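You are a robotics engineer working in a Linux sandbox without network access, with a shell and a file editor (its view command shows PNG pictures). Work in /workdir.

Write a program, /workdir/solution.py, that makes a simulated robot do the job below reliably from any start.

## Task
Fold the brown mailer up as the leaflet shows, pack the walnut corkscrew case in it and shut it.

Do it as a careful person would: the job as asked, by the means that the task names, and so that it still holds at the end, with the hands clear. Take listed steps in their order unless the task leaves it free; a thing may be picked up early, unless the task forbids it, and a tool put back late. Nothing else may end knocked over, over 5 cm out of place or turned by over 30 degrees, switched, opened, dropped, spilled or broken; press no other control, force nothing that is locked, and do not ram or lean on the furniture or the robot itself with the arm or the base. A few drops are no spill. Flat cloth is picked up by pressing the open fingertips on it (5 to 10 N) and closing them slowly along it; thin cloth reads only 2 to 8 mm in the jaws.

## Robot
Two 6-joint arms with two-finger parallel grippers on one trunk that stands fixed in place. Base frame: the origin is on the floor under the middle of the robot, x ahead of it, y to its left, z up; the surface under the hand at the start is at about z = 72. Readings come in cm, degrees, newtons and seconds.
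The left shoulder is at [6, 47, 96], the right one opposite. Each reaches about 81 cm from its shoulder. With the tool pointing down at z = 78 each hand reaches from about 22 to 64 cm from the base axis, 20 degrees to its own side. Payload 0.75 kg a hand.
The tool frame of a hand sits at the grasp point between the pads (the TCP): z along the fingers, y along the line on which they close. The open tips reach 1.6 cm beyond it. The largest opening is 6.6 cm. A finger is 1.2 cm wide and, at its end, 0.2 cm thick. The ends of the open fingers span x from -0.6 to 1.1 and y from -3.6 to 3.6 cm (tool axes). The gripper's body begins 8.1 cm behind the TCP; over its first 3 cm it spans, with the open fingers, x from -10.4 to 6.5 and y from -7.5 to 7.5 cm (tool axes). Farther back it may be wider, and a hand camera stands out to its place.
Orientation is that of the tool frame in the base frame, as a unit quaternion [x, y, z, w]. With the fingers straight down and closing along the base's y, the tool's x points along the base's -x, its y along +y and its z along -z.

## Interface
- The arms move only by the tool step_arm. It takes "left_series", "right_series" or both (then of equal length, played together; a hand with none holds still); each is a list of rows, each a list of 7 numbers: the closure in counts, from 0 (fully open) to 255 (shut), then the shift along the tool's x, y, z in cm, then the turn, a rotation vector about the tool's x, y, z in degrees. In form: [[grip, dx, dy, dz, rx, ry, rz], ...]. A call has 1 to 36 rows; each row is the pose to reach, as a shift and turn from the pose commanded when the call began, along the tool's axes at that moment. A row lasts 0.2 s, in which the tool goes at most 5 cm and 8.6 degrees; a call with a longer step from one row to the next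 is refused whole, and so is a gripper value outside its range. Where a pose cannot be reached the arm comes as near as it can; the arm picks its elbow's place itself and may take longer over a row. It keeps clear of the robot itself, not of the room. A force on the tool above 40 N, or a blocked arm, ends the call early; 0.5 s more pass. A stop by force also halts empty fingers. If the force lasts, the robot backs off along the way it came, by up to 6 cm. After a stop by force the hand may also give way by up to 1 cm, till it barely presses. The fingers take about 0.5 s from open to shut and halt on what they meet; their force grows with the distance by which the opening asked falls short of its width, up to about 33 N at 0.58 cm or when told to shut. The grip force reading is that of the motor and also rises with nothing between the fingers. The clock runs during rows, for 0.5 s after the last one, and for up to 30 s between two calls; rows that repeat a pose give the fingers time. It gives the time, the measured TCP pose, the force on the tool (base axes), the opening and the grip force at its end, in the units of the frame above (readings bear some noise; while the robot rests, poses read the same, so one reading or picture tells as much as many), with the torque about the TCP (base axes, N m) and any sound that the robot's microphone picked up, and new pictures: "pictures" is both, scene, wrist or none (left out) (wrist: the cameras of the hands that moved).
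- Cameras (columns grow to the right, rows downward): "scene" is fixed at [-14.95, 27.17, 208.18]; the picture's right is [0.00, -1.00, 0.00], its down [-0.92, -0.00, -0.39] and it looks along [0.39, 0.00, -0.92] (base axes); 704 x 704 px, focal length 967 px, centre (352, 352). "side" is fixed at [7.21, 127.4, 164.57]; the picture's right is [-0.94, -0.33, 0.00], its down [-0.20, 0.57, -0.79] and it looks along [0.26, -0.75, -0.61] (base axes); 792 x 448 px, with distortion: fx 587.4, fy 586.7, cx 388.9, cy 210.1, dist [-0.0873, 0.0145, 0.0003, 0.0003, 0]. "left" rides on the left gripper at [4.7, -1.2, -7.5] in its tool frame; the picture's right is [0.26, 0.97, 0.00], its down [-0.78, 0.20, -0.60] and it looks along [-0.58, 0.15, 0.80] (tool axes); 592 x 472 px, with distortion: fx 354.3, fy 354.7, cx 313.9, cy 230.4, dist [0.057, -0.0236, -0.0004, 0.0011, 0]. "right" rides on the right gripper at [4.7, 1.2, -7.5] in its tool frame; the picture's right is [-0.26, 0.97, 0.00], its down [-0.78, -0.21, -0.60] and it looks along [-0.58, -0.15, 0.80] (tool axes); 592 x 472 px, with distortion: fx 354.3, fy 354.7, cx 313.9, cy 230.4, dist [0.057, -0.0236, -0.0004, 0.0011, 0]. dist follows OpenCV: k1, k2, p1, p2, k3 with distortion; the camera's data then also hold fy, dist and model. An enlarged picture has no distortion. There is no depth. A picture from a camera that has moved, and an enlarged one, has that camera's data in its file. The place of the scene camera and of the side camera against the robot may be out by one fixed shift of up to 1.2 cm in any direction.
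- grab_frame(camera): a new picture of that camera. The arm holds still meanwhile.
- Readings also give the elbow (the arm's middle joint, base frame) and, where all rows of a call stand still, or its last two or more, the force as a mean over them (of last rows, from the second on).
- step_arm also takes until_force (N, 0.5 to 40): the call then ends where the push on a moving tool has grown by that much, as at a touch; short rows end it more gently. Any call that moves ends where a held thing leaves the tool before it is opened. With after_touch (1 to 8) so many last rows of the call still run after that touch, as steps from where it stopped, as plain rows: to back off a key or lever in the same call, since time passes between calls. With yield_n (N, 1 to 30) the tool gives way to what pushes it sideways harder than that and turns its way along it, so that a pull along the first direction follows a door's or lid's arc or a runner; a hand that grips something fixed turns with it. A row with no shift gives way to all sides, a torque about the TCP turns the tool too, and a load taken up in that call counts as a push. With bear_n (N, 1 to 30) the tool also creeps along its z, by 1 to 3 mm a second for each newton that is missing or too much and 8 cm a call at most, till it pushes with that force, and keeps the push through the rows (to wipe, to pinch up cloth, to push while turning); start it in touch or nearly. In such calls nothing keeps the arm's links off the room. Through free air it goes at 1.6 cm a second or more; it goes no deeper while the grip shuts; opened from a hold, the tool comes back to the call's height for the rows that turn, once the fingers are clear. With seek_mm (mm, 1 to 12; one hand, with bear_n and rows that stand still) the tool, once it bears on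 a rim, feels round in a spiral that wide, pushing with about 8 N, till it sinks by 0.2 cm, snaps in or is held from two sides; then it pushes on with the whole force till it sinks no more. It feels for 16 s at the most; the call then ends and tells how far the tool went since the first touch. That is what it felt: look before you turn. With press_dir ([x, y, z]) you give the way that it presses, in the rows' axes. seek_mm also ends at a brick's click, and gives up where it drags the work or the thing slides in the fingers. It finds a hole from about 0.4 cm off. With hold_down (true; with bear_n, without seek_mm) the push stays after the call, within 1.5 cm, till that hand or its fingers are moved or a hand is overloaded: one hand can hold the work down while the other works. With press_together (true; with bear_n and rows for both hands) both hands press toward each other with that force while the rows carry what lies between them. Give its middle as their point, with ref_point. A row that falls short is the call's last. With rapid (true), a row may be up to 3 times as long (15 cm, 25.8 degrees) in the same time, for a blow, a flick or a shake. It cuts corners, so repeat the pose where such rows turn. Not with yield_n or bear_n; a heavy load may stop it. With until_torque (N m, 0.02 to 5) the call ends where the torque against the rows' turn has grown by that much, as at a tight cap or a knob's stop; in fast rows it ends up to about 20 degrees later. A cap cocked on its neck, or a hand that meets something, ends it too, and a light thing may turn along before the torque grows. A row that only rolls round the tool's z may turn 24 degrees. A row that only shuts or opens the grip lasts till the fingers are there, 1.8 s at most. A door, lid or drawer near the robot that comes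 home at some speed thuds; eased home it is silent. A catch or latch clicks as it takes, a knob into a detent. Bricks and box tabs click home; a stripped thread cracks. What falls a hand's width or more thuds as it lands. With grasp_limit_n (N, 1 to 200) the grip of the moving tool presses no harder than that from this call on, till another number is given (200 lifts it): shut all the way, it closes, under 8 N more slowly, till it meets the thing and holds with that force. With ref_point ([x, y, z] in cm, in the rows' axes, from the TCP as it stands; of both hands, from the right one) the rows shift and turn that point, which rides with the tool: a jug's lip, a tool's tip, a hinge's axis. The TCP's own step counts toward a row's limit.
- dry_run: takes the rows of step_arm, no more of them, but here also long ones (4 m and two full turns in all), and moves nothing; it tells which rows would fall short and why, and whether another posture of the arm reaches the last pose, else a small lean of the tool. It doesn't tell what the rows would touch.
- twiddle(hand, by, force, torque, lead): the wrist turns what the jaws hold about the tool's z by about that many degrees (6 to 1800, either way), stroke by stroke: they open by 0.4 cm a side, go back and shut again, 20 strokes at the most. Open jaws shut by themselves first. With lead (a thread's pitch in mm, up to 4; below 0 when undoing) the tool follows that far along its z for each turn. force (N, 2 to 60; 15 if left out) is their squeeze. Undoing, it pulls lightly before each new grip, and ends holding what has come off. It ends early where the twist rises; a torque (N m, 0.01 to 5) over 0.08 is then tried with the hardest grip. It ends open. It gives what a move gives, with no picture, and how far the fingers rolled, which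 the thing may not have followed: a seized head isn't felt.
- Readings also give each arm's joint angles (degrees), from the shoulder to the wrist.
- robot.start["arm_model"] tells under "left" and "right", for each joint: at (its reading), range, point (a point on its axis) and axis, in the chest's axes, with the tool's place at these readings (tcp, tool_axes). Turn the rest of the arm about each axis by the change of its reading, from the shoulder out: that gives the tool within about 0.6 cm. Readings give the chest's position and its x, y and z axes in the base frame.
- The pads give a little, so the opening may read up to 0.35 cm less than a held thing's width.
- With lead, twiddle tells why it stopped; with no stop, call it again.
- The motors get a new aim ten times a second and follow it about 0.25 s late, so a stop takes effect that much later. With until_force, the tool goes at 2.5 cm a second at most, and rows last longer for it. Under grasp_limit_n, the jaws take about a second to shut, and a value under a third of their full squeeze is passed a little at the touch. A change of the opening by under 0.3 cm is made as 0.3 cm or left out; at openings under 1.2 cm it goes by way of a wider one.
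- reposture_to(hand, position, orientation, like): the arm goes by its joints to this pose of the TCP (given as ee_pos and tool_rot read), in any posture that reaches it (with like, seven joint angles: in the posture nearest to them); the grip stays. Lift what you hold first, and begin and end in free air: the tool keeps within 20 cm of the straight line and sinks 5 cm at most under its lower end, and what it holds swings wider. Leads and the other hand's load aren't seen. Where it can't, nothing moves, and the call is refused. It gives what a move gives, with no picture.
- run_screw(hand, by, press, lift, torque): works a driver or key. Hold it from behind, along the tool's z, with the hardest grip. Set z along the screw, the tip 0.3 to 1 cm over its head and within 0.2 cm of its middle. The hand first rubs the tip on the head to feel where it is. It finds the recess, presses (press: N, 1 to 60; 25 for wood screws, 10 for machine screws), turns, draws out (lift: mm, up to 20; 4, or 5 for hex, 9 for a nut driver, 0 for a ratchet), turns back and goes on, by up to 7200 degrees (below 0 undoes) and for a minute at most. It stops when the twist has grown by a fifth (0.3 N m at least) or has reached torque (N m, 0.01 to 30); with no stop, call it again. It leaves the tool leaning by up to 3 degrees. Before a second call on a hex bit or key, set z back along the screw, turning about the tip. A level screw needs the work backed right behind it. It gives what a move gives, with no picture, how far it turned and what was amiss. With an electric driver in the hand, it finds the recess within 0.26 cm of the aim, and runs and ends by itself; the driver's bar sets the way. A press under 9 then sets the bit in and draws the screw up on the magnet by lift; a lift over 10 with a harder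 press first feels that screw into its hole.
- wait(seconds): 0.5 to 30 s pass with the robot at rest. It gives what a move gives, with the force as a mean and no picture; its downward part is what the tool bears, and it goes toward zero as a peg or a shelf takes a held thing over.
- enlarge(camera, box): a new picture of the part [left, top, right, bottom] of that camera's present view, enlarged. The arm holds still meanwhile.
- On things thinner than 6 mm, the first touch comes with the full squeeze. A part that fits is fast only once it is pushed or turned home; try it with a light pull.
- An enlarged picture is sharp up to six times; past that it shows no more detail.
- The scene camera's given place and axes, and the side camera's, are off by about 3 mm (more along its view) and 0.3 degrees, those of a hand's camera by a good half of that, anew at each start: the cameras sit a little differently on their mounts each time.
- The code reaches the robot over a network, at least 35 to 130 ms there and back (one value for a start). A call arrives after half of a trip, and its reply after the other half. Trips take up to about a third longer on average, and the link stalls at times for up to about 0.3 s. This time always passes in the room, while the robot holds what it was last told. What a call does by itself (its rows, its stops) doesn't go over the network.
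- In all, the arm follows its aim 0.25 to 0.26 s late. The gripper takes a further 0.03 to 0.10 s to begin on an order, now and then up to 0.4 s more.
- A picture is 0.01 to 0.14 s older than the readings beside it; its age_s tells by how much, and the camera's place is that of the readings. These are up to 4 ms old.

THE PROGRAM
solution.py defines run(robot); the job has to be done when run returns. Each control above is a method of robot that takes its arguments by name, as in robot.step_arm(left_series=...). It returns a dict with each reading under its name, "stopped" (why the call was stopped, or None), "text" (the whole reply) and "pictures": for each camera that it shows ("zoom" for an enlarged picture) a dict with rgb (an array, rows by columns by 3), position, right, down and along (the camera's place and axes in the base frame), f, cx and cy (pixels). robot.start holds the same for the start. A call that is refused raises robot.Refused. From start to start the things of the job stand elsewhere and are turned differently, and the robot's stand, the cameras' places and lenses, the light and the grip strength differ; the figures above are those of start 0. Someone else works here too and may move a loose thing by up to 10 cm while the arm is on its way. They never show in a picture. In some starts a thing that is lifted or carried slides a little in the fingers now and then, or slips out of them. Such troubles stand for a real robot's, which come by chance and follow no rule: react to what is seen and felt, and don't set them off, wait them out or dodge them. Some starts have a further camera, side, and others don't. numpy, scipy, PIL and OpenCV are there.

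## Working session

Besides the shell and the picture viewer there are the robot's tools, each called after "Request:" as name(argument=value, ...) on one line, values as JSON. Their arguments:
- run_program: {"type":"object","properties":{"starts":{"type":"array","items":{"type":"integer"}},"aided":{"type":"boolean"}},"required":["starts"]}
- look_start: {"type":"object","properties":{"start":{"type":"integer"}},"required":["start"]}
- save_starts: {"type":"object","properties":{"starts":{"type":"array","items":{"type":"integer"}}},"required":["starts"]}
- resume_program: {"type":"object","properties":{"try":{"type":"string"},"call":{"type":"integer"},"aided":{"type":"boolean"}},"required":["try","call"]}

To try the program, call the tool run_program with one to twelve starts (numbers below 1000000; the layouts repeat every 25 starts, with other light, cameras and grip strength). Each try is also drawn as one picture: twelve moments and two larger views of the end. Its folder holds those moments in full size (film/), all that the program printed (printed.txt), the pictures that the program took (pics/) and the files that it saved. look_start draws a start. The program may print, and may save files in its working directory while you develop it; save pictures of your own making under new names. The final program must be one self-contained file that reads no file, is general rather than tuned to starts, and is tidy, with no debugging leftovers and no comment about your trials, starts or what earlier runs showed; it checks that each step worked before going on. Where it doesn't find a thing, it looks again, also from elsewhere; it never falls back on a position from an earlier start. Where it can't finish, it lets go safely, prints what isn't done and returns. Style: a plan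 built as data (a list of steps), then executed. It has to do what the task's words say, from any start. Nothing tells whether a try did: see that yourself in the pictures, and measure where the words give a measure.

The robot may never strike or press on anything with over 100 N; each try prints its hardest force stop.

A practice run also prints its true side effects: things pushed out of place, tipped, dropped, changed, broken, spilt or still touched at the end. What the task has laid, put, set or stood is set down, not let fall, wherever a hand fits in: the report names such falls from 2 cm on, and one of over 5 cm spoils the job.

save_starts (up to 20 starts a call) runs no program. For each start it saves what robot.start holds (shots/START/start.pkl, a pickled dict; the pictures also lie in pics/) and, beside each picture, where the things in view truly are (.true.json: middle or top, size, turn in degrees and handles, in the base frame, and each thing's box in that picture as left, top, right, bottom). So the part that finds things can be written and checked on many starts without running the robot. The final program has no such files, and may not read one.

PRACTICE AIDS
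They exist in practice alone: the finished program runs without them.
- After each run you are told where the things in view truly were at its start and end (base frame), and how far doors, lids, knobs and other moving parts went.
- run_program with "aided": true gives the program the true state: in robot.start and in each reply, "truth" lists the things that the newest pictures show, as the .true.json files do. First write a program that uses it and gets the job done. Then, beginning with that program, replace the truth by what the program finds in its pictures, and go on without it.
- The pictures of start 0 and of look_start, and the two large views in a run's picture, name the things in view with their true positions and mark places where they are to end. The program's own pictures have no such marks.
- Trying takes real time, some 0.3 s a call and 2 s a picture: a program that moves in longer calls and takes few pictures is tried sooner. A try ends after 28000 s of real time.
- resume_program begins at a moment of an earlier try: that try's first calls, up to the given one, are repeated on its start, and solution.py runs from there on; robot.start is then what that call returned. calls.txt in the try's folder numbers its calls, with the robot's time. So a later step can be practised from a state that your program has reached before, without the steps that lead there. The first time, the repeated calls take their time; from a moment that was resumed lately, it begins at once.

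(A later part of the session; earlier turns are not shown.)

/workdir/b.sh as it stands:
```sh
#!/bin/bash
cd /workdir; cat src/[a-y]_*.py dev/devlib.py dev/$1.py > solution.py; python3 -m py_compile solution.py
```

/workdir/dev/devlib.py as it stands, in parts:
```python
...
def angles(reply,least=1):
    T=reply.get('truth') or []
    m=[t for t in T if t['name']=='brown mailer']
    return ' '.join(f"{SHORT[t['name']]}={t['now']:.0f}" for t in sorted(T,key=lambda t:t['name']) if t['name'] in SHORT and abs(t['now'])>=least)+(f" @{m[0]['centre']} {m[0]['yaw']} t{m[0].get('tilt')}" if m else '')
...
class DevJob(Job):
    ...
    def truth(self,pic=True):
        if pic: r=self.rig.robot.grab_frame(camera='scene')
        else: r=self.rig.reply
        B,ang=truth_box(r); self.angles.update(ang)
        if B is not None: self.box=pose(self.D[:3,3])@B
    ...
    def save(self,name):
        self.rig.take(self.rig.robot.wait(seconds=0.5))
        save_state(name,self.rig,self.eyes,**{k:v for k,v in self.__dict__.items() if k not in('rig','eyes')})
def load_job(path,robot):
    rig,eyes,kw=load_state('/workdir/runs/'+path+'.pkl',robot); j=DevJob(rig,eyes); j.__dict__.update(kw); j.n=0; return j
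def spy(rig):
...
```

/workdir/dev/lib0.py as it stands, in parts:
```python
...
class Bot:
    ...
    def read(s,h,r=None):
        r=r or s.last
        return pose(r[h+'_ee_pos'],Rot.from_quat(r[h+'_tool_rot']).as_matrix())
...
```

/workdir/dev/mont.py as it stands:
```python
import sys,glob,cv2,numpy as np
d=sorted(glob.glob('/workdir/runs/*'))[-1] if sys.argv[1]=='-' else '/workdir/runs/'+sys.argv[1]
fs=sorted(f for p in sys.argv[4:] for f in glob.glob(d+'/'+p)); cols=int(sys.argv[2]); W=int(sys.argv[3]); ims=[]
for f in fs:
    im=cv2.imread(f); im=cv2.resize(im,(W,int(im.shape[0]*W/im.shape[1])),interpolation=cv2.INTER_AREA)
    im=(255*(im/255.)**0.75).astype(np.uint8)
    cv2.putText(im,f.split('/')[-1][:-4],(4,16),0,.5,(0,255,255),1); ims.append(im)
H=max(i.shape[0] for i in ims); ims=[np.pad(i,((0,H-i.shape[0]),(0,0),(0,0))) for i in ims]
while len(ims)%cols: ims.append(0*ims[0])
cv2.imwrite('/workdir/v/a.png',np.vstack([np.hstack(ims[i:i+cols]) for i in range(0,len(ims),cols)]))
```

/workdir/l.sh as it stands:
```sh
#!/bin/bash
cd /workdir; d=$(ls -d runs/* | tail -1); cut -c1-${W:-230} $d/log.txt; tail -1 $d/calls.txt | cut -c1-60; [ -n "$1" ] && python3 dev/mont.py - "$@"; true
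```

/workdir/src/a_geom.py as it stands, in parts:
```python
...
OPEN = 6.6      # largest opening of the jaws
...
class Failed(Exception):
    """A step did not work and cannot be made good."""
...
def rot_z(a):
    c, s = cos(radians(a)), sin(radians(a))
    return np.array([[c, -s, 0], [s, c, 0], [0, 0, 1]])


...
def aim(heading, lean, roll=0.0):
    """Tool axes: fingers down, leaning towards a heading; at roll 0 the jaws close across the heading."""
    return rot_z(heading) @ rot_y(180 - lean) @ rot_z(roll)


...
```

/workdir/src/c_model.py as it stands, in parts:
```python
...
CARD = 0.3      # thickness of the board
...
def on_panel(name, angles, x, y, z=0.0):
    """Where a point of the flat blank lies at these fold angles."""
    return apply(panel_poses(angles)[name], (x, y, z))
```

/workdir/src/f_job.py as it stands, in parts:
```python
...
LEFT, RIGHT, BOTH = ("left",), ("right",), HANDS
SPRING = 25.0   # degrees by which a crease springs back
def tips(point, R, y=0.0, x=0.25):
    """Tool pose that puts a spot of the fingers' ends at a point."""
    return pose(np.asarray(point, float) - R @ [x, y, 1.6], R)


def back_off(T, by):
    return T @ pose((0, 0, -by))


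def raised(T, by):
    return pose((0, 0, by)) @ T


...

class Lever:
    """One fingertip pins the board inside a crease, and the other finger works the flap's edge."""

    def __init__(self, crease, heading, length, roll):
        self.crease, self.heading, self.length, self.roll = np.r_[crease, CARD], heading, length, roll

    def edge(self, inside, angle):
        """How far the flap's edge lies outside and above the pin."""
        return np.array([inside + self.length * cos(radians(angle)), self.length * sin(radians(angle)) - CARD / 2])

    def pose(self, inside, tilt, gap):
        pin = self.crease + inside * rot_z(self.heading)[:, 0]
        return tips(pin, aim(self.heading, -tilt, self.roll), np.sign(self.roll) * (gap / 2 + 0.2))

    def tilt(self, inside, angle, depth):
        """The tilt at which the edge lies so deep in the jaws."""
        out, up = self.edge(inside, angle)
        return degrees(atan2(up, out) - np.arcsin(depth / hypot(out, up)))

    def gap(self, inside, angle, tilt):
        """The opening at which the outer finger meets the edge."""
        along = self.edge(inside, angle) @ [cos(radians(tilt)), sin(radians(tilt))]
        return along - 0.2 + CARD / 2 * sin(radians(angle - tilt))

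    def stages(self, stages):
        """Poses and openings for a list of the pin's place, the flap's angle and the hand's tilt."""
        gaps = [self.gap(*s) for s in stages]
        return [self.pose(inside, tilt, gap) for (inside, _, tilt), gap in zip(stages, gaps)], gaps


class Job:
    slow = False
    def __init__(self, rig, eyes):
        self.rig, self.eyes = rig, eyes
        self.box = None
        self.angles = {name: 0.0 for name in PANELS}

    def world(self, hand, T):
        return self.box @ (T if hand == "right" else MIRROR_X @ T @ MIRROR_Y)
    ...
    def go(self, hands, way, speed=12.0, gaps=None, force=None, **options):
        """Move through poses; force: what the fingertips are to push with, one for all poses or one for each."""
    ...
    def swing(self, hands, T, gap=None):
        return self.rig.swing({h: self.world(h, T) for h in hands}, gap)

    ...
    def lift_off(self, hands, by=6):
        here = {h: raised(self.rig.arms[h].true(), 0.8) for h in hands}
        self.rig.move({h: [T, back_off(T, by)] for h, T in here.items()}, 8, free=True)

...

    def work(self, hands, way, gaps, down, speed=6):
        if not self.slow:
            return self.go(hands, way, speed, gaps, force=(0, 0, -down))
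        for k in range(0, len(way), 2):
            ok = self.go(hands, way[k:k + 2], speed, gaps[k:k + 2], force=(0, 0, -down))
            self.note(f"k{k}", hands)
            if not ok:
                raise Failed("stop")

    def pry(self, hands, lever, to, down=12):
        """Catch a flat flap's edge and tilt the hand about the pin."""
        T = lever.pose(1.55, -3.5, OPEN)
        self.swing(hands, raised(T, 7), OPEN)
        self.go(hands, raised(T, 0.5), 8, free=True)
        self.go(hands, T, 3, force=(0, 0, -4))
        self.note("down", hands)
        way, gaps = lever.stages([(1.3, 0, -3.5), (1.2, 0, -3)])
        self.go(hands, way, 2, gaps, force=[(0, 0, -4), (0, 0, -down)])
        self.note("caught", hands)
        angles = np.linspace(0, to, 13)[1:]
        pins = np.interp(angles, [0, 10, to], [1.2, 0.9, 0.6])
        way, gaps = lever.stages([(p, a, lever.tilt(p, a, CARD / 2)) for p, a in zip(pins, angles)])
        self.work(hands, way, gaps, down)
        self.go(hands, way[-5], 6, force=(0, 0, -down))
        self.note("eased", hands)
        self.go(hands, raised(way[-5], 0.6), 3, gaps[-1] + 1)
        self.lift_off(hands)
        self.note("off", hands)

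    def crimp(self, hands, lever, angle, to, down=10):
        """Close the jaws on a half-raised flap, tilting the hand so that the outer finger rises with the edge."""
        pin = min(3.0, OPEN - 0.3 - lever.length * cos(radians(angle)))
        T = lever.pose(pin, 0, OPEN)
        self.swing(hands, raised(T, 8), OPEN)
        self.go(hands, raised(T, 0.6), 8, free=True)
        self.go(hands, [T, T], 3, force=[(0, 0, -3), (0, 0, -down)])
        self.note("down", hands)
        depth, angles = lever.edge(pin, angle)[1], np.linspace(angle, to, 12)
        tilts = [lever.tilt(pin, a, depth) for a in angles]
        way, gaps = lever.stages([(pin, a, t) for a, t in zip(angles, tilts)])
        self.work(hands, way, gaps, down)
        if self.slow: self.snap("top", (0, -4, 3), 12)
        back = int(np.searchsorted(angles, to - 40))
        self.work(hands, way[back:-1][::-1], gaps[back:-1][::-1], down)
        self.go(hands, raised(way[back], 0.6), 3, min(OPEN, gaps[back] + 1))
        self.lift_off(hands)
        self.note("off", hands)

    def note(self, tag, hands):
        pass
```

```bash
cd /workdir && ./l.sh 2 640 '*_side.png'
```

```text
saved s2 t 76.1
83s down L tip(-4.02 -7.10 0.18) miss(-0.02 -0.01 0.10) rot(0.2 0.1 -0.3) g6.6/6.60 J0 F15  @[34.6, 4.4, 72.2] -87.0 t0  
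85s caught L tip(-3.99 -7.42 0.13) miss(0.01 -0.37 -0.01) rot(-0.3 0.2 -0.4) g5.86/5.81 J0 F17  @[34.6, 4.4, 72.1] -87.0 t0  
86s k0 L tip(-4.04 -7.31 0.48) miss(-0.04 -0.14 -0.06) rot(0.2 0.6 -0.5) g5.5/5.50 J0 F20  @[34.6, 4.4, 72.1] -87.0 t0  
87s k2 L tip(-4.02 -7.24 0.87) miss(-0.02 -0.12 -0.07) rot(0.5 0.5 -0.6) g5.45/5.38 J0 F22  @[34.6, 4.4, 72.1] -87.0 t0  
88s k4 L tip(-4.01 -6.98 1.21) miss(-0.01 0.02 -0.11) rot(0.9 0.4 -0.9) g5.16/5.26 J0 F23  @[34.6, 4.4, 72.1] -87.0 t0  
89s k6 L tip(-4.03 -6.79 1.56) miss(-0.03 0.04 -0.11) rot(1.3 0.5 -1.2) g5.09/5.13 J0 F26  @[34.6, 4.4, 72.1] -87.0 t0  
90s k8 L tip(-4.03 -6.56 1.92) miss(-0.03 0.04 -0.07) rot(1.8 0.7 -1.3) g5.03/5.00 J0 F28  @[34.6, 4.4, 72.1] -87.0 t0  
92s k10 L tip(-4.07 -6.24 2.13) miss(-0.07 0.08 -0.12) rot(2.0 0.4 -1.6) g4.95/4.86 J0 F31  @[34.6, 4.4, 72.1] -87.0 t0  
93s eased L tip(-3.91 -6.49 1.48) miss(0.09 0.34 -0.19) rot(1.9 0.0 -1.0) g4.76/4.86 J0 F11  @[34.8, 4.3, 72.1] -86.0 t0  
96s off L tip(-3.72 -4.02 8.01) miss(0.12 -0.05 -0.16) rot(-0.5 -0.3 -0.3) g5.86/5.86 J0 F7  @[35.0, 4.3, 72.2] -87.0 t0  
101s down L tip(-4.12 -7.10 0.26) miss(-0.12 0.05 -0.04) rot(0.4 0.0 -0.1) g6.53/6.60 J0 F16  @[35.0, 4.3, 72.1] -87.0 t0  
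102s k0 L tip(-4.10 -6.94 0.58) miss(-0.10 -0.07 -0.06) rot(0.4 0.2 -0.3) g6.1/6.08 J0 F17  @[35.0, 4.3, 72.1] -87.0 t0  
103s k2 L tip(-4.12 -6.79 1.22) miss(-0.12 -0.12 -0.08) rot(0.9 0.6 -0.8) g6.03/5.97 J0 F20  @[35.0, 4.3, 72.1] -87.0 t0  
105s k4 L tip(-4.09 -6.32 1.73) miss(-0.09 -0.02 -0.15) rot(1.1 0.6 -1.0) g5.54/5.77 J0 F23  @[35.0, 4.3, 72.1] -87.0 t0  
106s k6 L tip(-4.13 -5.84 2.22) miss(-0.13 -0.06 -0.12) rot(1.6 1.3 -1.3) g5.43/5.50 J0 F28  @[35.0, 4.2, 72.1] -87.0 t0  
70 105.8 s step_armTraceback (most recent call last):
  File "/workdir/dev/mont.py", line 8, in <module>
    H=max(i.shape[0] for i in ims); ims=[np.pad(i,((0,H-i.shape[0]),(0,0),(0,0))) for i in ims]
ValueError: max() iterable argument is empty
```

```bash
cd /workdir && python3 - <<'EOF'
s=open('src/f_job.py').read()
a=s.index('    def pry('); b=s.index('    def crimp(')
s=s[:a]+'''    def pry(self, hands, lever, to, down=10, squeeze=20):
        """Pinch a flat flap between its crease and its edge, and tilt the hand."""
        width = lever.length - 0.35
        T = lever.pose(0.7, -2.5, width + 1.3)
        self.swing(hands, raised(T, 7), width + 1.3)
        self.go(hands, raised(T, 0.5), 8, free=True)
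        self.go(hands, T, 3, force=(0, 0, -5))
        self.note("down", hands)
        self.go(hands, [lever.pose(0, -2.5, width)] * 5, 3, 0, force=(0, 0, -down), grasp_limit_n=squeeze)
        self.note("caught", hands)
        way = [lever.pose(0, a, width) for a in np.linspace(0, to, 9)[1:]]
        self.work(hands, way, [0] * len(way), down)
        T = lever.pose(0, to - SPRING - 3, width)
        self.go(hands, T, 6, force=(0, 0, -down / 2))
        self.note("eased", hands)
        self.go(hands, [T, raised(T, 0.5)], 3, width + 1, grasp_limit_n=200)
        self.lift_off(hands)
        self.note("off", hands)

'''+s[b:]
open('src/f_job.py','w').write(s)
EOF
cat > dev/e10.py <<'EOF'
def run(robot):
    j=load_job('023_start2/s2',robot); rig=j.rig; spy(rig); j.truth()
    j.slow=True; L=Lever((4,-5.15),90,4.8,90)
    j.pry(LEFT,L,54); j.truth()
    j.crimp(LEFT,L,j.angles['front'] or 28,85); j.truth(); j.save('s3')
    j.crimp(LEFT,L,j.angles['front'] or 55,112); j.truth(); j.note('end',LEFT)
    j.save('s4')
EOF
./b.sh e10 && python3 dev/fake.py; grep -n " wait" runs/023_start2/calls.txt
```

```text
down l[ 63  39  98  -5  44 151] {'hh': 31.0, 'low': 7.7, 'plat': 3.9, 'q5': 44.2, 'dq': 8.7}
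caught l[ 63  40  99  -5  44 151] {'hh': 34.8, 'low': 7.2, 'plat': 3.7, 'q5': 44.2, 'dq': 0.4}
eased l[ 51  48  82  20  70 125] {'hh': 34.3, 'low': 0.6, 'plat': 4.7, 'q5': 47.4, 'dq': 7.3}
off l[ 49  43  76  19  81 128] {'hh': 31.1, 'low': 6.8, 'plat': 9.7, 'q5': 70.3, 'dq': 2.4}
down l[ 60  41  96  -2  47 146] {'hh': 30.3, 'low': 7.4, 'plat': 5.2, 'q5': 46.6, 'dq': 4.7}
off l[ 53  37  84  10  70 133] {'hh': 31.0, 'low': 3.8, 'plat': 5.4, 'q5': 46.7, 'dq': 4.3}
down l[ 59  41  95  -2  47 145] {'hh': 30.5, 'low': 7.4, 'plat': 6.2, 'q5': 47.2, 'dq': 4.1}
off l[ 54  36  86   6  66 135] {'hh': 30.9, 'low': 6.5, 'plat': 6.6, 'q5': 47.5, 'dq': 3.1}
end l[ 54  36  86   6  66 135] {'hh': 99.0, 'low': 99.0, 'plat': 99.0, 'q5': 99.0, 'dq': 0.0}
40:40 63.1 s wait
49:49 76.1 s wait
```

```bash
cd /workdir && sed -i 's/L,54)/L,52)/' dev/e10.py && ./b.sh e10
```

```text
(no output)
```

Request:
resume_program(try="023_start2", call=49, aided=true)

```text
start 2: the program crashed; ended at 104 s after 21 calls; force stops 0; side effects: mailer is still touched; picture: runs/024_start2/film.png
truly, at the start (base frame, cm): brown mailer middle [29.2, 1.5, 72.1], turned -78.0 degrees; walnut corkscrew case middle [58.2, -10.7, 73.4], turned 57.0 degrees; brown mailer inside top [29.6, 1.6, 72.3], turned -78.0 degrees; brown mailer right inner wall middle [32.7, -14.8, 72.1], turned to 0.0 degrees (shut 90.0, open 0.0); brown mailer right wall top middle [32.1, -12.2, 72.1], turned to 0.0 degrees (shut 90.0, open 0.0); brown mailer left lid wing middle [42.0, 13.9, 72.1], turned to 0.0 degrees (shut 90.0, open 0.0); brown mailer left back ear middle [34.2, 13.5, 72.1], turned to 0.0 degrees (shut 90.0, open 0.0); brown mailer right outer wall middle [31.6, -9.5, 72.1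], turned to -0.0 degrees (shut 90.0, open 0.0); brown mailer right back ear middle [38.7, -7.4, 72.1], turned to 0.0 degrees (shut 90.0, open 0.0); brown mailer lid middle [43.8, 4.6, 72.1], turned to -0.0 degrees (shut 90.0, open 0.0); brown mailer back wall middle [36.6, 3.1, 72.1], turned to -0.0 degrees (shut 90.0, open 0.0); brown mailer tuck flap middle [50.7, 6.1, 72.1], turned to 0.0 degrees (shut 90.0, open 0.0); brown mailer left outer wall middle [26.9, 12.5, 72.1], turned to -0.0 degrees (shut 90.0, open 0.0); brown mailer right front ear middle [24.2, -10.5, 72.1], turned to -0.0 degrees (shut 90.0, open 0.0); brown mailer right lid wing middle [45.9, -4.5, 72.1], turned to 0.0 degrees (shut 90.0, open 0.0); brown mailer left wall top middle [26.3, 15.2, 72.1], turned to -0.0 degrees (shut 90.0, open 0.0)
truly, at the end (base frame, cm): brown mailer middle [36.2, 4.0, 72.1], turned -86.0 degrees; walnut corkscrew case middle [58.2, -10.7, 73.4], turned 57.0 degrees; brown mailer inside top [36.6, 4.0, 72.3], turned -86.0 degrees; brown mailer front wall middle [28.9, 3.5, 73.1], turned to 23.0 degrees (shut 90.0, open 0.0); brown mailer left front ear middle [28.3, 14.2, 73.1], turned to 0.5 degrees (shut 90.0, open 0.0); brown mailer left outer wall middle [35.5, 15.2, 72.2], turned to 0.9 degrees (shut 90.0, open 0.0); brown mailer left wall top middle [35.3, 17.9, 72.2], turned to 0.5 degrees (shut 90.0, open 0.0); brown mailer left inner wall middle [35.1, 20.6, 72.3], turned to -0.1 degrees (shut 90.0, open 0.0); brown mailer back wall middle [43.8, 4.5, 72.2], turned to -0.0 degrees (shut 90.0, open 0.0); brown mailer left back ear middle [42.9, 15.1, 72.2], turned to 0.4 degrees (shut 90.0, open 0.0); brown mailer right front ear middle [29.7, -7.2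, 73.0], turned to 0.1 degrees (shut 90.0, open 0.0); brown mailer right outer wall middle [37.0, -7.3, 72.2], turned to 0.4 degrees (shut 90.0, open 0.0); brown mailer right wall top middle [37.1, -10.0, 72.2], turned to 0.5 degrees (shut 90.0, open 0.0); brown mailer right back ear middle [44.3, -6.2, 72.2], turned to 0.4 degrees (shut 90.0, open 0.0); brown mailer lid middle [51.1, 5.0, 72.2], turned to 0.1 degrees (shut 90.0, open 0.0); brown mailer left lid wing middle [50.6, 14.4, 72.2], turned to 0.1 degrees (shut 90.0, open 0.0)
truly, parts that move: brown mailer right inner wall turns from 90 (shut) to 0 (open) degrees: 0 at the start, 0 to 0 on the way, 0 at the end; brown mailer right wall top turns from 90 (shut) to 0 (open) degrees: 0 at the start, 0 to 0.6 on the way, 0.5 at the end; brown mailer left lid wing turns from 90 (shut) to 0 (open) degrees: 0 at the start, 0 to 0.1 on the way, 0.1 at the end; brown mailer left back ear turns from 90 (shut) to 0 (open) degrees: 0 at the start, 0 to 0.4 on the way, 0.4 at the end; brown mailer right outer wall turns from 90 (shut) to 0 (open) degrees: -0 at the start, -0 to 0.4 on the way, 0.4 at the end; brown mailer right back ear turns from 90 (shut) to 0 (open) degrees: 0 at the start, 0 to 0.4 on the way, 0.4 at the end; brown mailer lid turns from 90 (shut) to 0 (open) degrees: -0 at the start, -0 to 0.2 on the way, 0.1 at the end; brown mailer back wall turns from 90 (shut) to 0 (open) degrees: -0 at the start, -0.4 to -0 on the way, -0 at the end
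Traceback (most recent call last):
  File "solution.py", line 837, in run
    j.crimp(LEFT,L,j.angles['front'] or 28,85); j.truth(); j.save('s3')
    ~~~~~~~^^^^^^^^^^^^^^^^^^^^^^^^^^^^^^^^^^^
  File "solution.py", line 737, in crimp
    self.work(hands, way, gaps, down)
    ~~~~~~~~~^^^^^^^^^^^^^^^^^^^^^^^^
  File "solution.py", line 702, in work
    ok = self.go(hands, way[k:k + 2], speed, gaps[k:k + 2], force=(0, 0, -down))
  File "solution.py", line 658, in go
    return self.rig.move(ways, speed, gaps, **options)
           ~~~~~~~~~~~~~^^^^^^^^^^^^^^^^^^^^^^^^^^^^^^
  File "solution.py", line 256, in move
    paths[hand].append(self.arms[hand].reach(blend(way[k - 1], way[k], i / n), paths[hand][-1]))
                       ~~~~~~~~~~~~~~~~~~~~~^^^^^^^^^^^^^^^^^^^^^^^^^^^^^^^^^^^^^^^^^^^^^^^^^^^
  File "solution.py", line 191, in reach
    raise Failed(f"the {self.hand} hand cannot reach {np.round(T[:3, 3], 1)}")
<run_path>.Failed: the left hand cannot reach [32.5  8.4 73.7]
```

```bash
cd /workdir && ./l.sh 2 640 '*_side.png'
```

```text
83s down L tip(-4.05 -7.50 0.12) miss(-0.05 0.02 -0.05) rot(0.2 0.0 0.0) g5.74/5.75 J0 F12  @[34.6, 4.4, 72.1] -87.0 t0  
85s caught L tip(-4.06 -7.45 0.14) miss(-0.06 0.13 -0.05) rot(0.2 -0.0 -0.1) g4.46/0.00 J20 F16  @[34.8, 4.4, 72.2] -87.0 t0  
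86s k0 L tip(-4.03 -7.40 0.81) miss(-0.03 0.12 -0.03) rot(0.9 0.4 -0.4) g4.45/0.00 J19 F19 F=15 @[34.8, 4.4, 72.1] -87.0 t0  
87s k2 L tip(-4.04 -7.19 1.33) miss(-0.04 0.13 -0.04) rot(1.4 0.5 -0.6) g4.44/0.00 J19 F24 F=28 @[34.8, 4.4, 72.1] -87.0 t0  
88s k4 L tip(-4.05 -6.88 1.79) miss(-0.05 0.15 -0.04) rot(1.7 0.8 -1.1) g4.44/0.00 J19 F25 F=40 @[34.8, 4.4, 72.1] -87.0 t0  
89s k6 L tip(-4.09 -6.43 2.19) miss(-0.09 0.21 -0.02) rot(2.0 0.2 -1.2) g4.43/0.00 J19 F28 F=53 @[34.8, 4.4, 72.1] -87.0 t0  
91s eased L tip(-3.95 -7.00 0.99) miss(0.05 0.36 -0.29) rot(0.7 -0.2 -0.4) g1.46/0.00 J0 F15 F=17 @[34.7, 4.3, 72.2] -86.0 t0  
94s off L tip(-3.72 -5.00 7.87) miss(0.09 -0.04 -0.16) rot(-0.5 -0.2 -0.3) g5.45/5.45 J0 F8 F=17 @[35.9, 4.1, 72.2] -86.0 t0  
98s down L tip(-4.08 -6.97 0.24) miss(-0.08 -0.03 -0.06) rot(0.3 0.2 0.3) g6.51/6.60 J0 F16 F=17 @[36.0, 4.1, 72.1] -86.0 t0  
99s k0 L tip(-4.11 -6.80 0.49) miss(-0.11 -0.13 -0.07) rot(0.4 0.1 -0.2) g6.08/6.09 J0 F17 F=17 @[35.9, 4.1, 72.1] -86.0 t0  
101s k2 L tip(-4.10 -6.72 0.98) miss(-0.10 -0.20 -0.06) rot(0.8 0.6 -0.5) g6.01/5.93 J0 F21 F=20 @[35.9, 4.1, 72.1] -86.0 t0  
102s k4 L tip(-4.11 -6.48 1.43) miss(-0.11 -0.22 -0.05) rot(0.9 0.7 -0.7) g5.84/5.72 J4 F25 F=31 @[35.9, 4.1, 72.1] -86.0 t0  
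103s k6 L tip(-4.01 -6.23 1.77) miss(-0.01 -0.30 -0.08) rot(1.2 0.7 -1.6) g5.51/5.47 J2 F25 F=40 lo=1 @[36.1, 4.0, 72.1] -86.0 t0  
104s k8 L tip(-3.92 -5.77 1.95) miss(0.08 -0.24 -0.18) rot(1.6 0.8 -1.7) g4.86/5.16 J0 F25 F=23 @[36.2, 4.0, 72.1] -86.0 t0  
70 103.8 s step_armTraceback (most recent call last):
  File "/workdir/dev/mont.py", line 8, in <module>
    H=max(i.shape[0] for i in ims); ims=[np.pad(i,((0,H-i.shape[0]),(0,0),(0,0))) for i in ims]
ValueError: max() iterable argument is empty
```

```bash
cd /workdir && python3 - <<'EOF'
s=open('src/f_job.py').read()
a=s.index('class Lever'); b=s.index('class Job')
s=s[:a]+s[b:]
a=s.index('    def work('); b=s.index('    def note(')
s=s[:a]+'''    def work(self, hands, way, gaps=None, force=None, speed=6):
        if not self.slow:
            return self.go(hands, way, speed, gaps, force=force)
        force = np.broadcast_to(0.0 if force is None else force, (len(way), 3))
        for k in range(0, len(way), 2):
            ok = self.go(hands, way[k:k + 2], speed, gaps[k:k + 2] if np.ndim(gaps) else gaps, force=force[k:k + 2])
            self.note(f"k{k}", hands)
            if not ok:
                raise Failed("stop")

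    def ratchet(self, hands, crease, heading, roll, length, to, down=10, squeeze=20):
        """Raise a flap in strokes: one fingertip stays in its crease, the other grips its edge, and the hand tilts."""
        arm, width, press = self.rig.arms[hands[0]], length - 0.35, (0, 0, -down)

        def pinned(tilt, gap, inside=0.0):
            pin = np.r_[crease, CARD] + inside * rot_z(heading)[:, 0]
            return tips(pin, aim(heading, -tilt, roll), np.sign(roll) * (gap / 2 + 0.2))

        wide = width + 1.3
        T = pinned(-2.5, wide, 0.7)
        self.swing(hands, raised(T, 7), wide)
        self.go(hands, raised(T, 0.5), 8, free=True)
        self.go(hands, T, 3, force=(0, 0, -5))
        rest, start = 0.0, -2.5
        for stroke in range(4):
            gap = width * cos(radians(rest)) if rest < 45 else 0.3
            if wide - gap > 2:
                gaps = np.linspace(wide, gap, 6)[1:]
                self.go(hands, [pinned(start, g) for g in gaps], 4, gaps, force=press, grasp_limit_n=squeeze)
            self.go(hands, [pinned(start, gap)] * 5, 3, 0, force=press, grasp_limit_n=squeeze)
            gap = arm.gap
            lead = 90.0 if gap < 0.7 else degrees(acos(min(1.0, gap / width))) if stroke else 0.0
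            tilt = min(52, to - lead)
            self.note(f"caught {lead:.0f}", hands)
            self.work(hands, [pinned(a, gap) for a in np.linspace(start, tilt, 7)[1:]], 0, press)
            if tilt + lead >= to:
                break
            rest, start = tilt + lead - SPRING, 0.0
            self.go(hands, [pinned(tilt, gap), pinned(tilt, wide)], 3, [gap + 0.4, wide], force=press, grasp_limit_n=200)
            self.note("opened", hands)
            self.go(hands, pinned(0, wide), 10, force=press)
            self.note("back", hands)
        self.go(hands, pinned(tilt - SPRING, gap), 6, force=press)
        self.note("eased", hands)
        T = pinned(tilt - SPRING, 1.5, 0.4)
        self.go(hands, [T, raised(T, 0.3)], 3, 1.5, grasp_limit_n=200)
        self.note("free", hands)
        self.lift_off(hands)
        self.note("off", hands)

    def hold(self, hands, x, y=0.5, force=14):
        """Hold the base down with the open fingertips."""
        T = tips((x, y, CARD), aim(90, 18, 180), x=-0.3)
        self.swing(hands, back_off(T, 9), OPEN)
        self.go(hands, raised(T, 0.6), 8, free=True)
        self.go(hands, [T, T], 3, force=[(0, 0, -3), (0, 0, -force)])

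    def lift_lid(self, hands, to):
        """Catch the far edge of a wing with one fingertip and carry it up round the back crease."""
        def finger(angle, deeper=0.0, outside=0.0):
            R = aim(np.interp(angle, [25, to], [-110, -95]), 5.5, 90)
            edge = on_panel("lid", {"back": angle, "lid": 0.72 * min(angle, SPRING)}, 9.2, 18.78)
            return tips(edge - (0, 0, deeper) - outside * R[:, 1], R, -OPEN / 2)

        T = finger(0, outside=0.45)
        self.swing(hands, raised(T, 7), OPEN)
        self.go(hands, raised(T, 0.5), 8, free=True)
        self.go(hands, T, 3, force=(0, 0, -4))
        self.note("down", hands, -OPEN / 2)
        push = np.array([-0.42, -0.91, 0])
        self.go(hands, [finger(0)] * 2, 1.5, force=[5.5 * push - (0, 0, 3), 5.5 * push - (0, 0, 1)])
        self.note("pushed", hands, -OPEN / 2)
        angles = np.r_[np.linspace(0, 24, 7)[1:], np.linspace(24, to, 9)[1:]]
        self.work(hands, [finger(a, np.interp(a, [35, to], [0, 1.5])) for a in angles],
                  force=np.interp(angles, [20, to], [5.5, 3])[:, None] * push)
        self.go(hands, [finger(to - 20, 1.5), finger(to - 35, 1.5)], 8)
        self.note("eased", hands)
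        self.lift_off(hands)
        self.note("off", hands)

'''+s[b:]
s=s.replace("def note(self, tag, hands):","def note(self, tag, hands, y=0):")
open('src/f_job.py','w').write(s)
EOF
cat > dev/e10.py <<'EOF'
def run(robot):
    j=load_job('023_start2/s2',robot); rig=j.rig; spy(rig); j.truth()
    j.slow=True
    j.ratchet(LEFT,(4,-5.15),90,90,4.8,112); j.truth(); j.swing(LEFT,pose((10,12,14),aim(-110,0,90))); j.save('s3')
    j.hold(RIGHT,1.5); j.note('hold'); j.truth()
    j.lift_lid(LEFT,78); j.truth(); j.note('end',LEFT)
    j.save('s4')
EOF
./b.sh e10 && python3 dev/fake.py
```

```text
caught 90 l[ 63  40  99  -5  44 151] {'hh': 31.0, 'low': 7.2, 'plat': 3.7, 'q5': 44.2, 'dq': 8.7}
eased l[ 60  41  96  -6  45 149] {'hh': 34.6, 'low': 5.6, 'plat': 5.3, 'q5': 45.3, 'dq': 7.8}
free l[ 61  39  96  -6  45 149] {'hh': 34.0, 'low': 7.7, 'plat': 5.7, 'q5': 45.0, 'dq': 0.5}
off l[ 61  31  96  -5  54 149] {'hh': 31.0, 'low': 9.3, 'plat': 5.6, 'q5': 46.4, 'dq': 2.1}
hold r[  65   57   65  -16   53 -107] {'hh': 5.0, 'low': 4.9, 'plat': 3.3, 'q5': 52.6, 'dq': 8.0}
down l[ 36  63  49   3  74 -40] {'hh': 7.9, 'low': 7.5, 'plat': 25.5, 'q5': 74.0, 'dq': 7.6}
pushed l[ 38  62  50   6  74 -40] {'hh': 5.1, 'low': 7.4, 'plat': 25.9, 'q5': 74.0, 'dq': 0.2}
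eased l[ 40  43  68   3  74 -41] {'hh': 2.3, 'low': 8.4, 'plat': 15.4, 'q5': 69.7, 'dq': 2.8}
off l[ 39  39  61   3  85 -41] {'hh': 6.8, 'low': 18.5, 'plat': 22.7, 'q5': 75.2, 'dq': 2.5}
end l[ 39  39  61   3  85 -41] {'hh': 99.0, 'low': 99.0, 'plat': 99.0, 'q5': 99.0, 'dq': 0.0}
```

```bash
cd /workdir && ls && cat b.sh l.sh && wc -l src/*.py dev/*.py && cat src/f_job.py dev/e10.py
```

```text
__pycache__
b.sh
dev
l.sh
pics
runs
shots
solution.py
src
start0
state
v
#!/bin/bash
cd /workdir; cat src/[a-y]_*.py dev/devlib.py dev/$1.py > solution.py; python3 -m py_compile solution.py
#!/bin/bash
cd /workdir; d=$(ls -d runs/* | tail -1); cut -c1-${W:-230} $d/log.txt; tail -1 $d/calls.txt | cut -c1-60; [ -n "$1" ] && python3 dev/mont.py - "$@"; true
   90 src/a_geom.py
  179 src/b_arm.py
   53 src/c_model.py
  139 src/d_see.py
  116 src/e_eyes.py
  174 src/f_job.py
   84 dev/devlib.py
   13 dev/e1.py
    7 dev/e10.py
   23 dev/e2.py
   18 dev/e3.py
   26 dev/e4.py
   16 dev/e5.py
   27 dev/e6.py
   20 dev/e7.py
   10 dev/e8.py
   13 dev/e9.py
  135 dev/f_job_old.py
   41 dev/fake.py
   58 dev/fit0.py
   32 dev/fit1.py
   26 dev/fit2.py
   10 dev/fric.py
   64 dev/lib0.py
   10 dev/mont.py
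   17 dev/stiff.py
    9 dev/t1.py
   23 dev/t2.py
   11 dev/t3.py
   20 dev/u.py
 1464 total
# ---------------------------------------------------------------- folding
# Poses are written for the right hand in the mailer's frame; the left hand takes their mirror images.

LEFT, RIGHT, BOTH = ("left",), ("right",), HANDS
SPRING = 25.0   # degrees by which a crease springs back


def tips(point, R, y=0.0, x=0.25):
    """Tool pose that puts a spot of the fingers' ends at a point."""
    return pose(np.asarray(point, float) - R @ [x, y, 1.6], R)


def back_off(T, by):
    return T @ pose((0, 0, -by))


def raised(T, by):
    return pose((0, 0, by)) @ T


def turn_about(T, point, vec):
    R = rot(vec)
    return pose(np.asarray(point) - R @ point, R) @ T


def other(hand):
    return HANDS[hand == "left"]


class Job:
    slow = False
    def __init__(self, rig, eyes):
        self.rig, self.eyes = rig, eyes
        self.box = None
        self.angles = {name: 0.0 for name in PANELS}

    def world(self, hand, T):
        return self.box @ (T if hand == "right" else MIRROR_X @ T @ MIRROR_Y)

    def here(self, hand):
        T = inv(self.box) @ self.rig.arms[hand].true()
        return T if hand == "right" else MIRROR_X @ T @ MIRROR_Y

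    def go(self, hands, way, speed=12.0, gaps=None, force=None, **options):
        """Move through poses; force: what the fingertips are to push with, one for all poses or one for each."""
        way = way if isinstance(way, list) else [way]
        forces = np.broadcast_to(0.0 if force is None else force, (len(way), 3))
        ways = {h: [self.rig.arms[h].loaded(self.world(h, T), self.box[:3, :3] @ (F * [SIDE[h], 1, 1]))
                    for T, F in zip(way, forces)] for h in hands}
        self.aimed = way[-1]
        return self.rig.move(ways, speed, gaps, **options)

    def swing(self, hands, T, gap=None):
        return self.rig.swing({h: self.world(h, T) for h in hands}, gap)

    def park(self, hands):
        self.rig.swing({h: parked(h) for h in hands})

    def lift_off(self, hands, by=6):
        here = {h: raised(self.rig.arms[h].true(), 0.8) for h in hands}
        self.rig.move({h: [T, back_off(T, by)] for h, T in here.items()}, 8, free=True)

    def press(self, hands, x, y=0.0, lean=12, force=20, heading=180, roll=180):
        """Hold the mailer down with the open fingertips."""
        T = tips((x, y, CARD), aim(heading, lean, roll), x=0.25 + 0.55 * cos(radians(roll)))
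        self.swing(hands, back_off(T, 7), OPEN)
        self.go(hands, raised(T, 0.6), 8, free=True)
        self.go(hands, [T, T], 3, force=[(0, 0, -3), (0, 0, -force)])

    def poke(self, hand, point):
        """Pose in the base frame of the shut fingertips at a point, leaning no more than the reach needs."""
        arm = self.rig.arms[hand]
        ray = (point - arm.shoulder) * [1, 1, 0]
        lean = degrees(np.arcsin(np.clip((np.linalg.norm(ray) - 55) / 21.6, 0, 0.75)))
        return tips(point, rot(lean * np.cross(unit(ray), [0, 0, 1])) @ aim(0, 0))

    def drag(self, goal, spots):
        """Slide the flat blank to a pose under fingertips that press on it."""
        rig = self.rig
        far = max(np.linalg.norm(apply(goal, (*p, 0)) - apply(self.box, (*p, 0))) for p in spots.values())
        poses = [blend(self.box, goal, s) for s in np.linspace(0, 1, int(far / 1.2) + 2)]
        ways = {h: [self.poke(h, apply(B, (*p, CARD))) for B in poses] for h, p in spots.items()}
        rig.swing({h: raised(w[0], 6) for h, w in ways.items()}, 0)
        rig.move({h: raised(w[0], 0.6) for h, w in ways.items()}, 8, free=True)
        rig.move({h: [raised(T, -0.4) for T in w] for h, w in ways.items()}, 7)
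        behind = {h: pose((w[-1][:3, 3] - rig.arms[h].true()[:3, 3]) * [1, 1, 0]) for h, w in ways.items()}
        rig.move({h: behind[h] @ raised(w[-1], -0.4) for h, w in ways.items()}, 4)
        rig.move({h: [raised(rig.arms[h].true(), z) for z in (-0.2, 1, 6)] for h in ways}, 7)
        self.box = goal

    def work(self, hands, way, gaps=None, force=None, speed=6):
        if not self.slow:
            return self.go(hands, way, speed, gaps, force=force)
        force = np.broadcast_to(0.0 if force is None else force, (len(way), 3))
        for k in range(0, len(way), 2):
            ok = self.go(hands, way[k:k + 2], speed, gaps[k:k + 2] if np.ndim(gaps) else gaps, force=force[k:k + 2])
            self.note(f"k{k}", hands)
            if not ok:
                raise Failed("stop")

    def ratchet(self, hands, crease, heading, roll, length, to, down=10, squeeze=20):
        """Raise a flap in strokes: one fingertip stays in its crease, the other grips its edge, and the hand tilts."""
        arm, width, press = self.rig.arms[hands[0]], length - 0.35, (0, 0, -down)

        def pinned(tilt, gap, inside=0.0):
            pin = np.r_[crease, CARD] + inside * rot_z(heading)[:, 0]
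            return tips(pin, aim(heading, -tilt, roll), np.sign(roll) * (gap / 2 + 0.2))

        wide = width + 1.3
        T = pinned(-2.5, wide, 0.7)
        self.swing(hands, raised(T, 7), wide)
        self.go(hands, raised(T, 0.5), 8, free=True)
        self.go(hands, T, 3, force=(0, 0, -5))
        rest, start = 0.0, -2.5
        for stroke in range(4):
            gap = width * cos(radians(rest)) if rest < 45 else 0.3
            if wide - gap > 2:
                gaps = np.linspace(wide, gap, 6)[1:]
                self.go(hands, [pinned(start, g) for g in gaps], 4, gaps, force=press, grasp_limit_n=squeeze)
            self.go(hands, [pinned(start, gap)] * 5, 3, 0, force=press, grasp_limit_n=squeeze)
            gap = arm.gap
            lead = 90.0 if gap < 0.7 else degrees(acos(min(1.0, gap / width))) if stroke else 0.0
            tilt = min(52, to - lead)
            self.note(f"caught {lead:.0f}", hands)
            self.work(hands, [pinned(a, gap) for a in np.linspace(start, tilt, 7)[1:]], 0, press)
            if tilt + lead >= to:
                break
            rest, start = tilt + lead - SPRING, 0.0
            self.go(hands, [pinned(tilt, gap), pinned(tilt, wide)], 3, [gap + 0.4, wide], force=press, grasp_limit_n=200)
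            self.note("opened", hands)
            self.go(hands, pinned(0, wide), 10, force=press)
            self.note("back", hands)
        self.go(hands, pinned(tilt - SPRING, gap), 6, force=press)
        self.note("eased", hands)
        T = pinned(tilt - SPRING, 1.5, 0.4)
        self.go(hands, [T, raised(T, 0.3)], 3, 1.5, grasp_limit_n=200)
        self.note("free", hands)
        self.lift_off(hands)
        self.note("off", hands)

    def hold(self, hands, x, y=0.5, force=14):
        """Hold the base down with the open fingertips."""
        T = tips((x, y, CARD), aim(90, 18, 180), x=-0.3)
        self.swing(hands, back_off(T, 9), OPEN)
        self.go(hands, raised(T, 0.6), 8, free=True)
        self.go(hands, [T, T], 3, force=[(0, 0, -3), (0, 0, -force)])

    def lift_lid(self, hands, to):
        """Catch the far edge of a wing with one fingertip and carry it up round the back crease."""
        def finger(angle, deeper=0.0, outside=0.0):
            R = aim(np.interp(angle, [25, to], [-110, -95]), 5.5, 90)
            edge = on_panel("lid", {"back": angle, "lid": 0.72 * min(angle, SPRING)}, 9.2, 18.78)
            return tips(edge - (0, 0, deeper) - outside * R[:, 1], R, -OPEN / 2)

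        T = finger(0, outside=0.45)
        self.swing(hands, raised(T, 7), OPEN)
        self.go(hands, raised(T, 0.5), 8, free=True)
        self.go(hands, T, 3, force=(0, 0, -4))
        self.note("down", hands, -OPEN / 2)
        push = np.array([-0.42, -0.91, 0])
        self.go(hands, [finger(0)] * 2, 1.5, force=[5.5 * push - (0, 0, 3), 5.5 * push - (0, 0, 1)])
        self.note("pushed", hands, -OPEN / 2)
        angles = np.r_[np.linspace(0, 24, 7)[1:], np.linspace(24, to, 9)[1:]]
        self.work(hands, [finger(a, np.interp(a, [35, to], [0, 1.5])) for a in angles],
                  force=np.interp(angles, [20, to], [5.5, 3])[:, None] * push)
        self.go(hands, [finger(to - 20, 1.5), finger(to - 35, 1.5)], 8)
        self.note("eased", hands)
        self.lift_off(hands)
        self.note("off", hands)

    def note(self, tag, hands, y=0):
        pass


def run(robot):
    j=load_job('023_start2/s2',robot); rig=j.rig; spy(rig); j.truth()
    j.slow=True
    j.ratchet(LEFT,(4,-5.15),90,90,4.8,112); j.truth(); j.swing(LEFT,pose((10,12,14),aim(-110,0,90))); j.save('s3')
    j.hold(RIGHT,1.5); j.note('hold'); j.truth()
    j.lift_lid(LEFT,78); j.truth(); j.note('end',LEFT)
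    j.save('s4')
```

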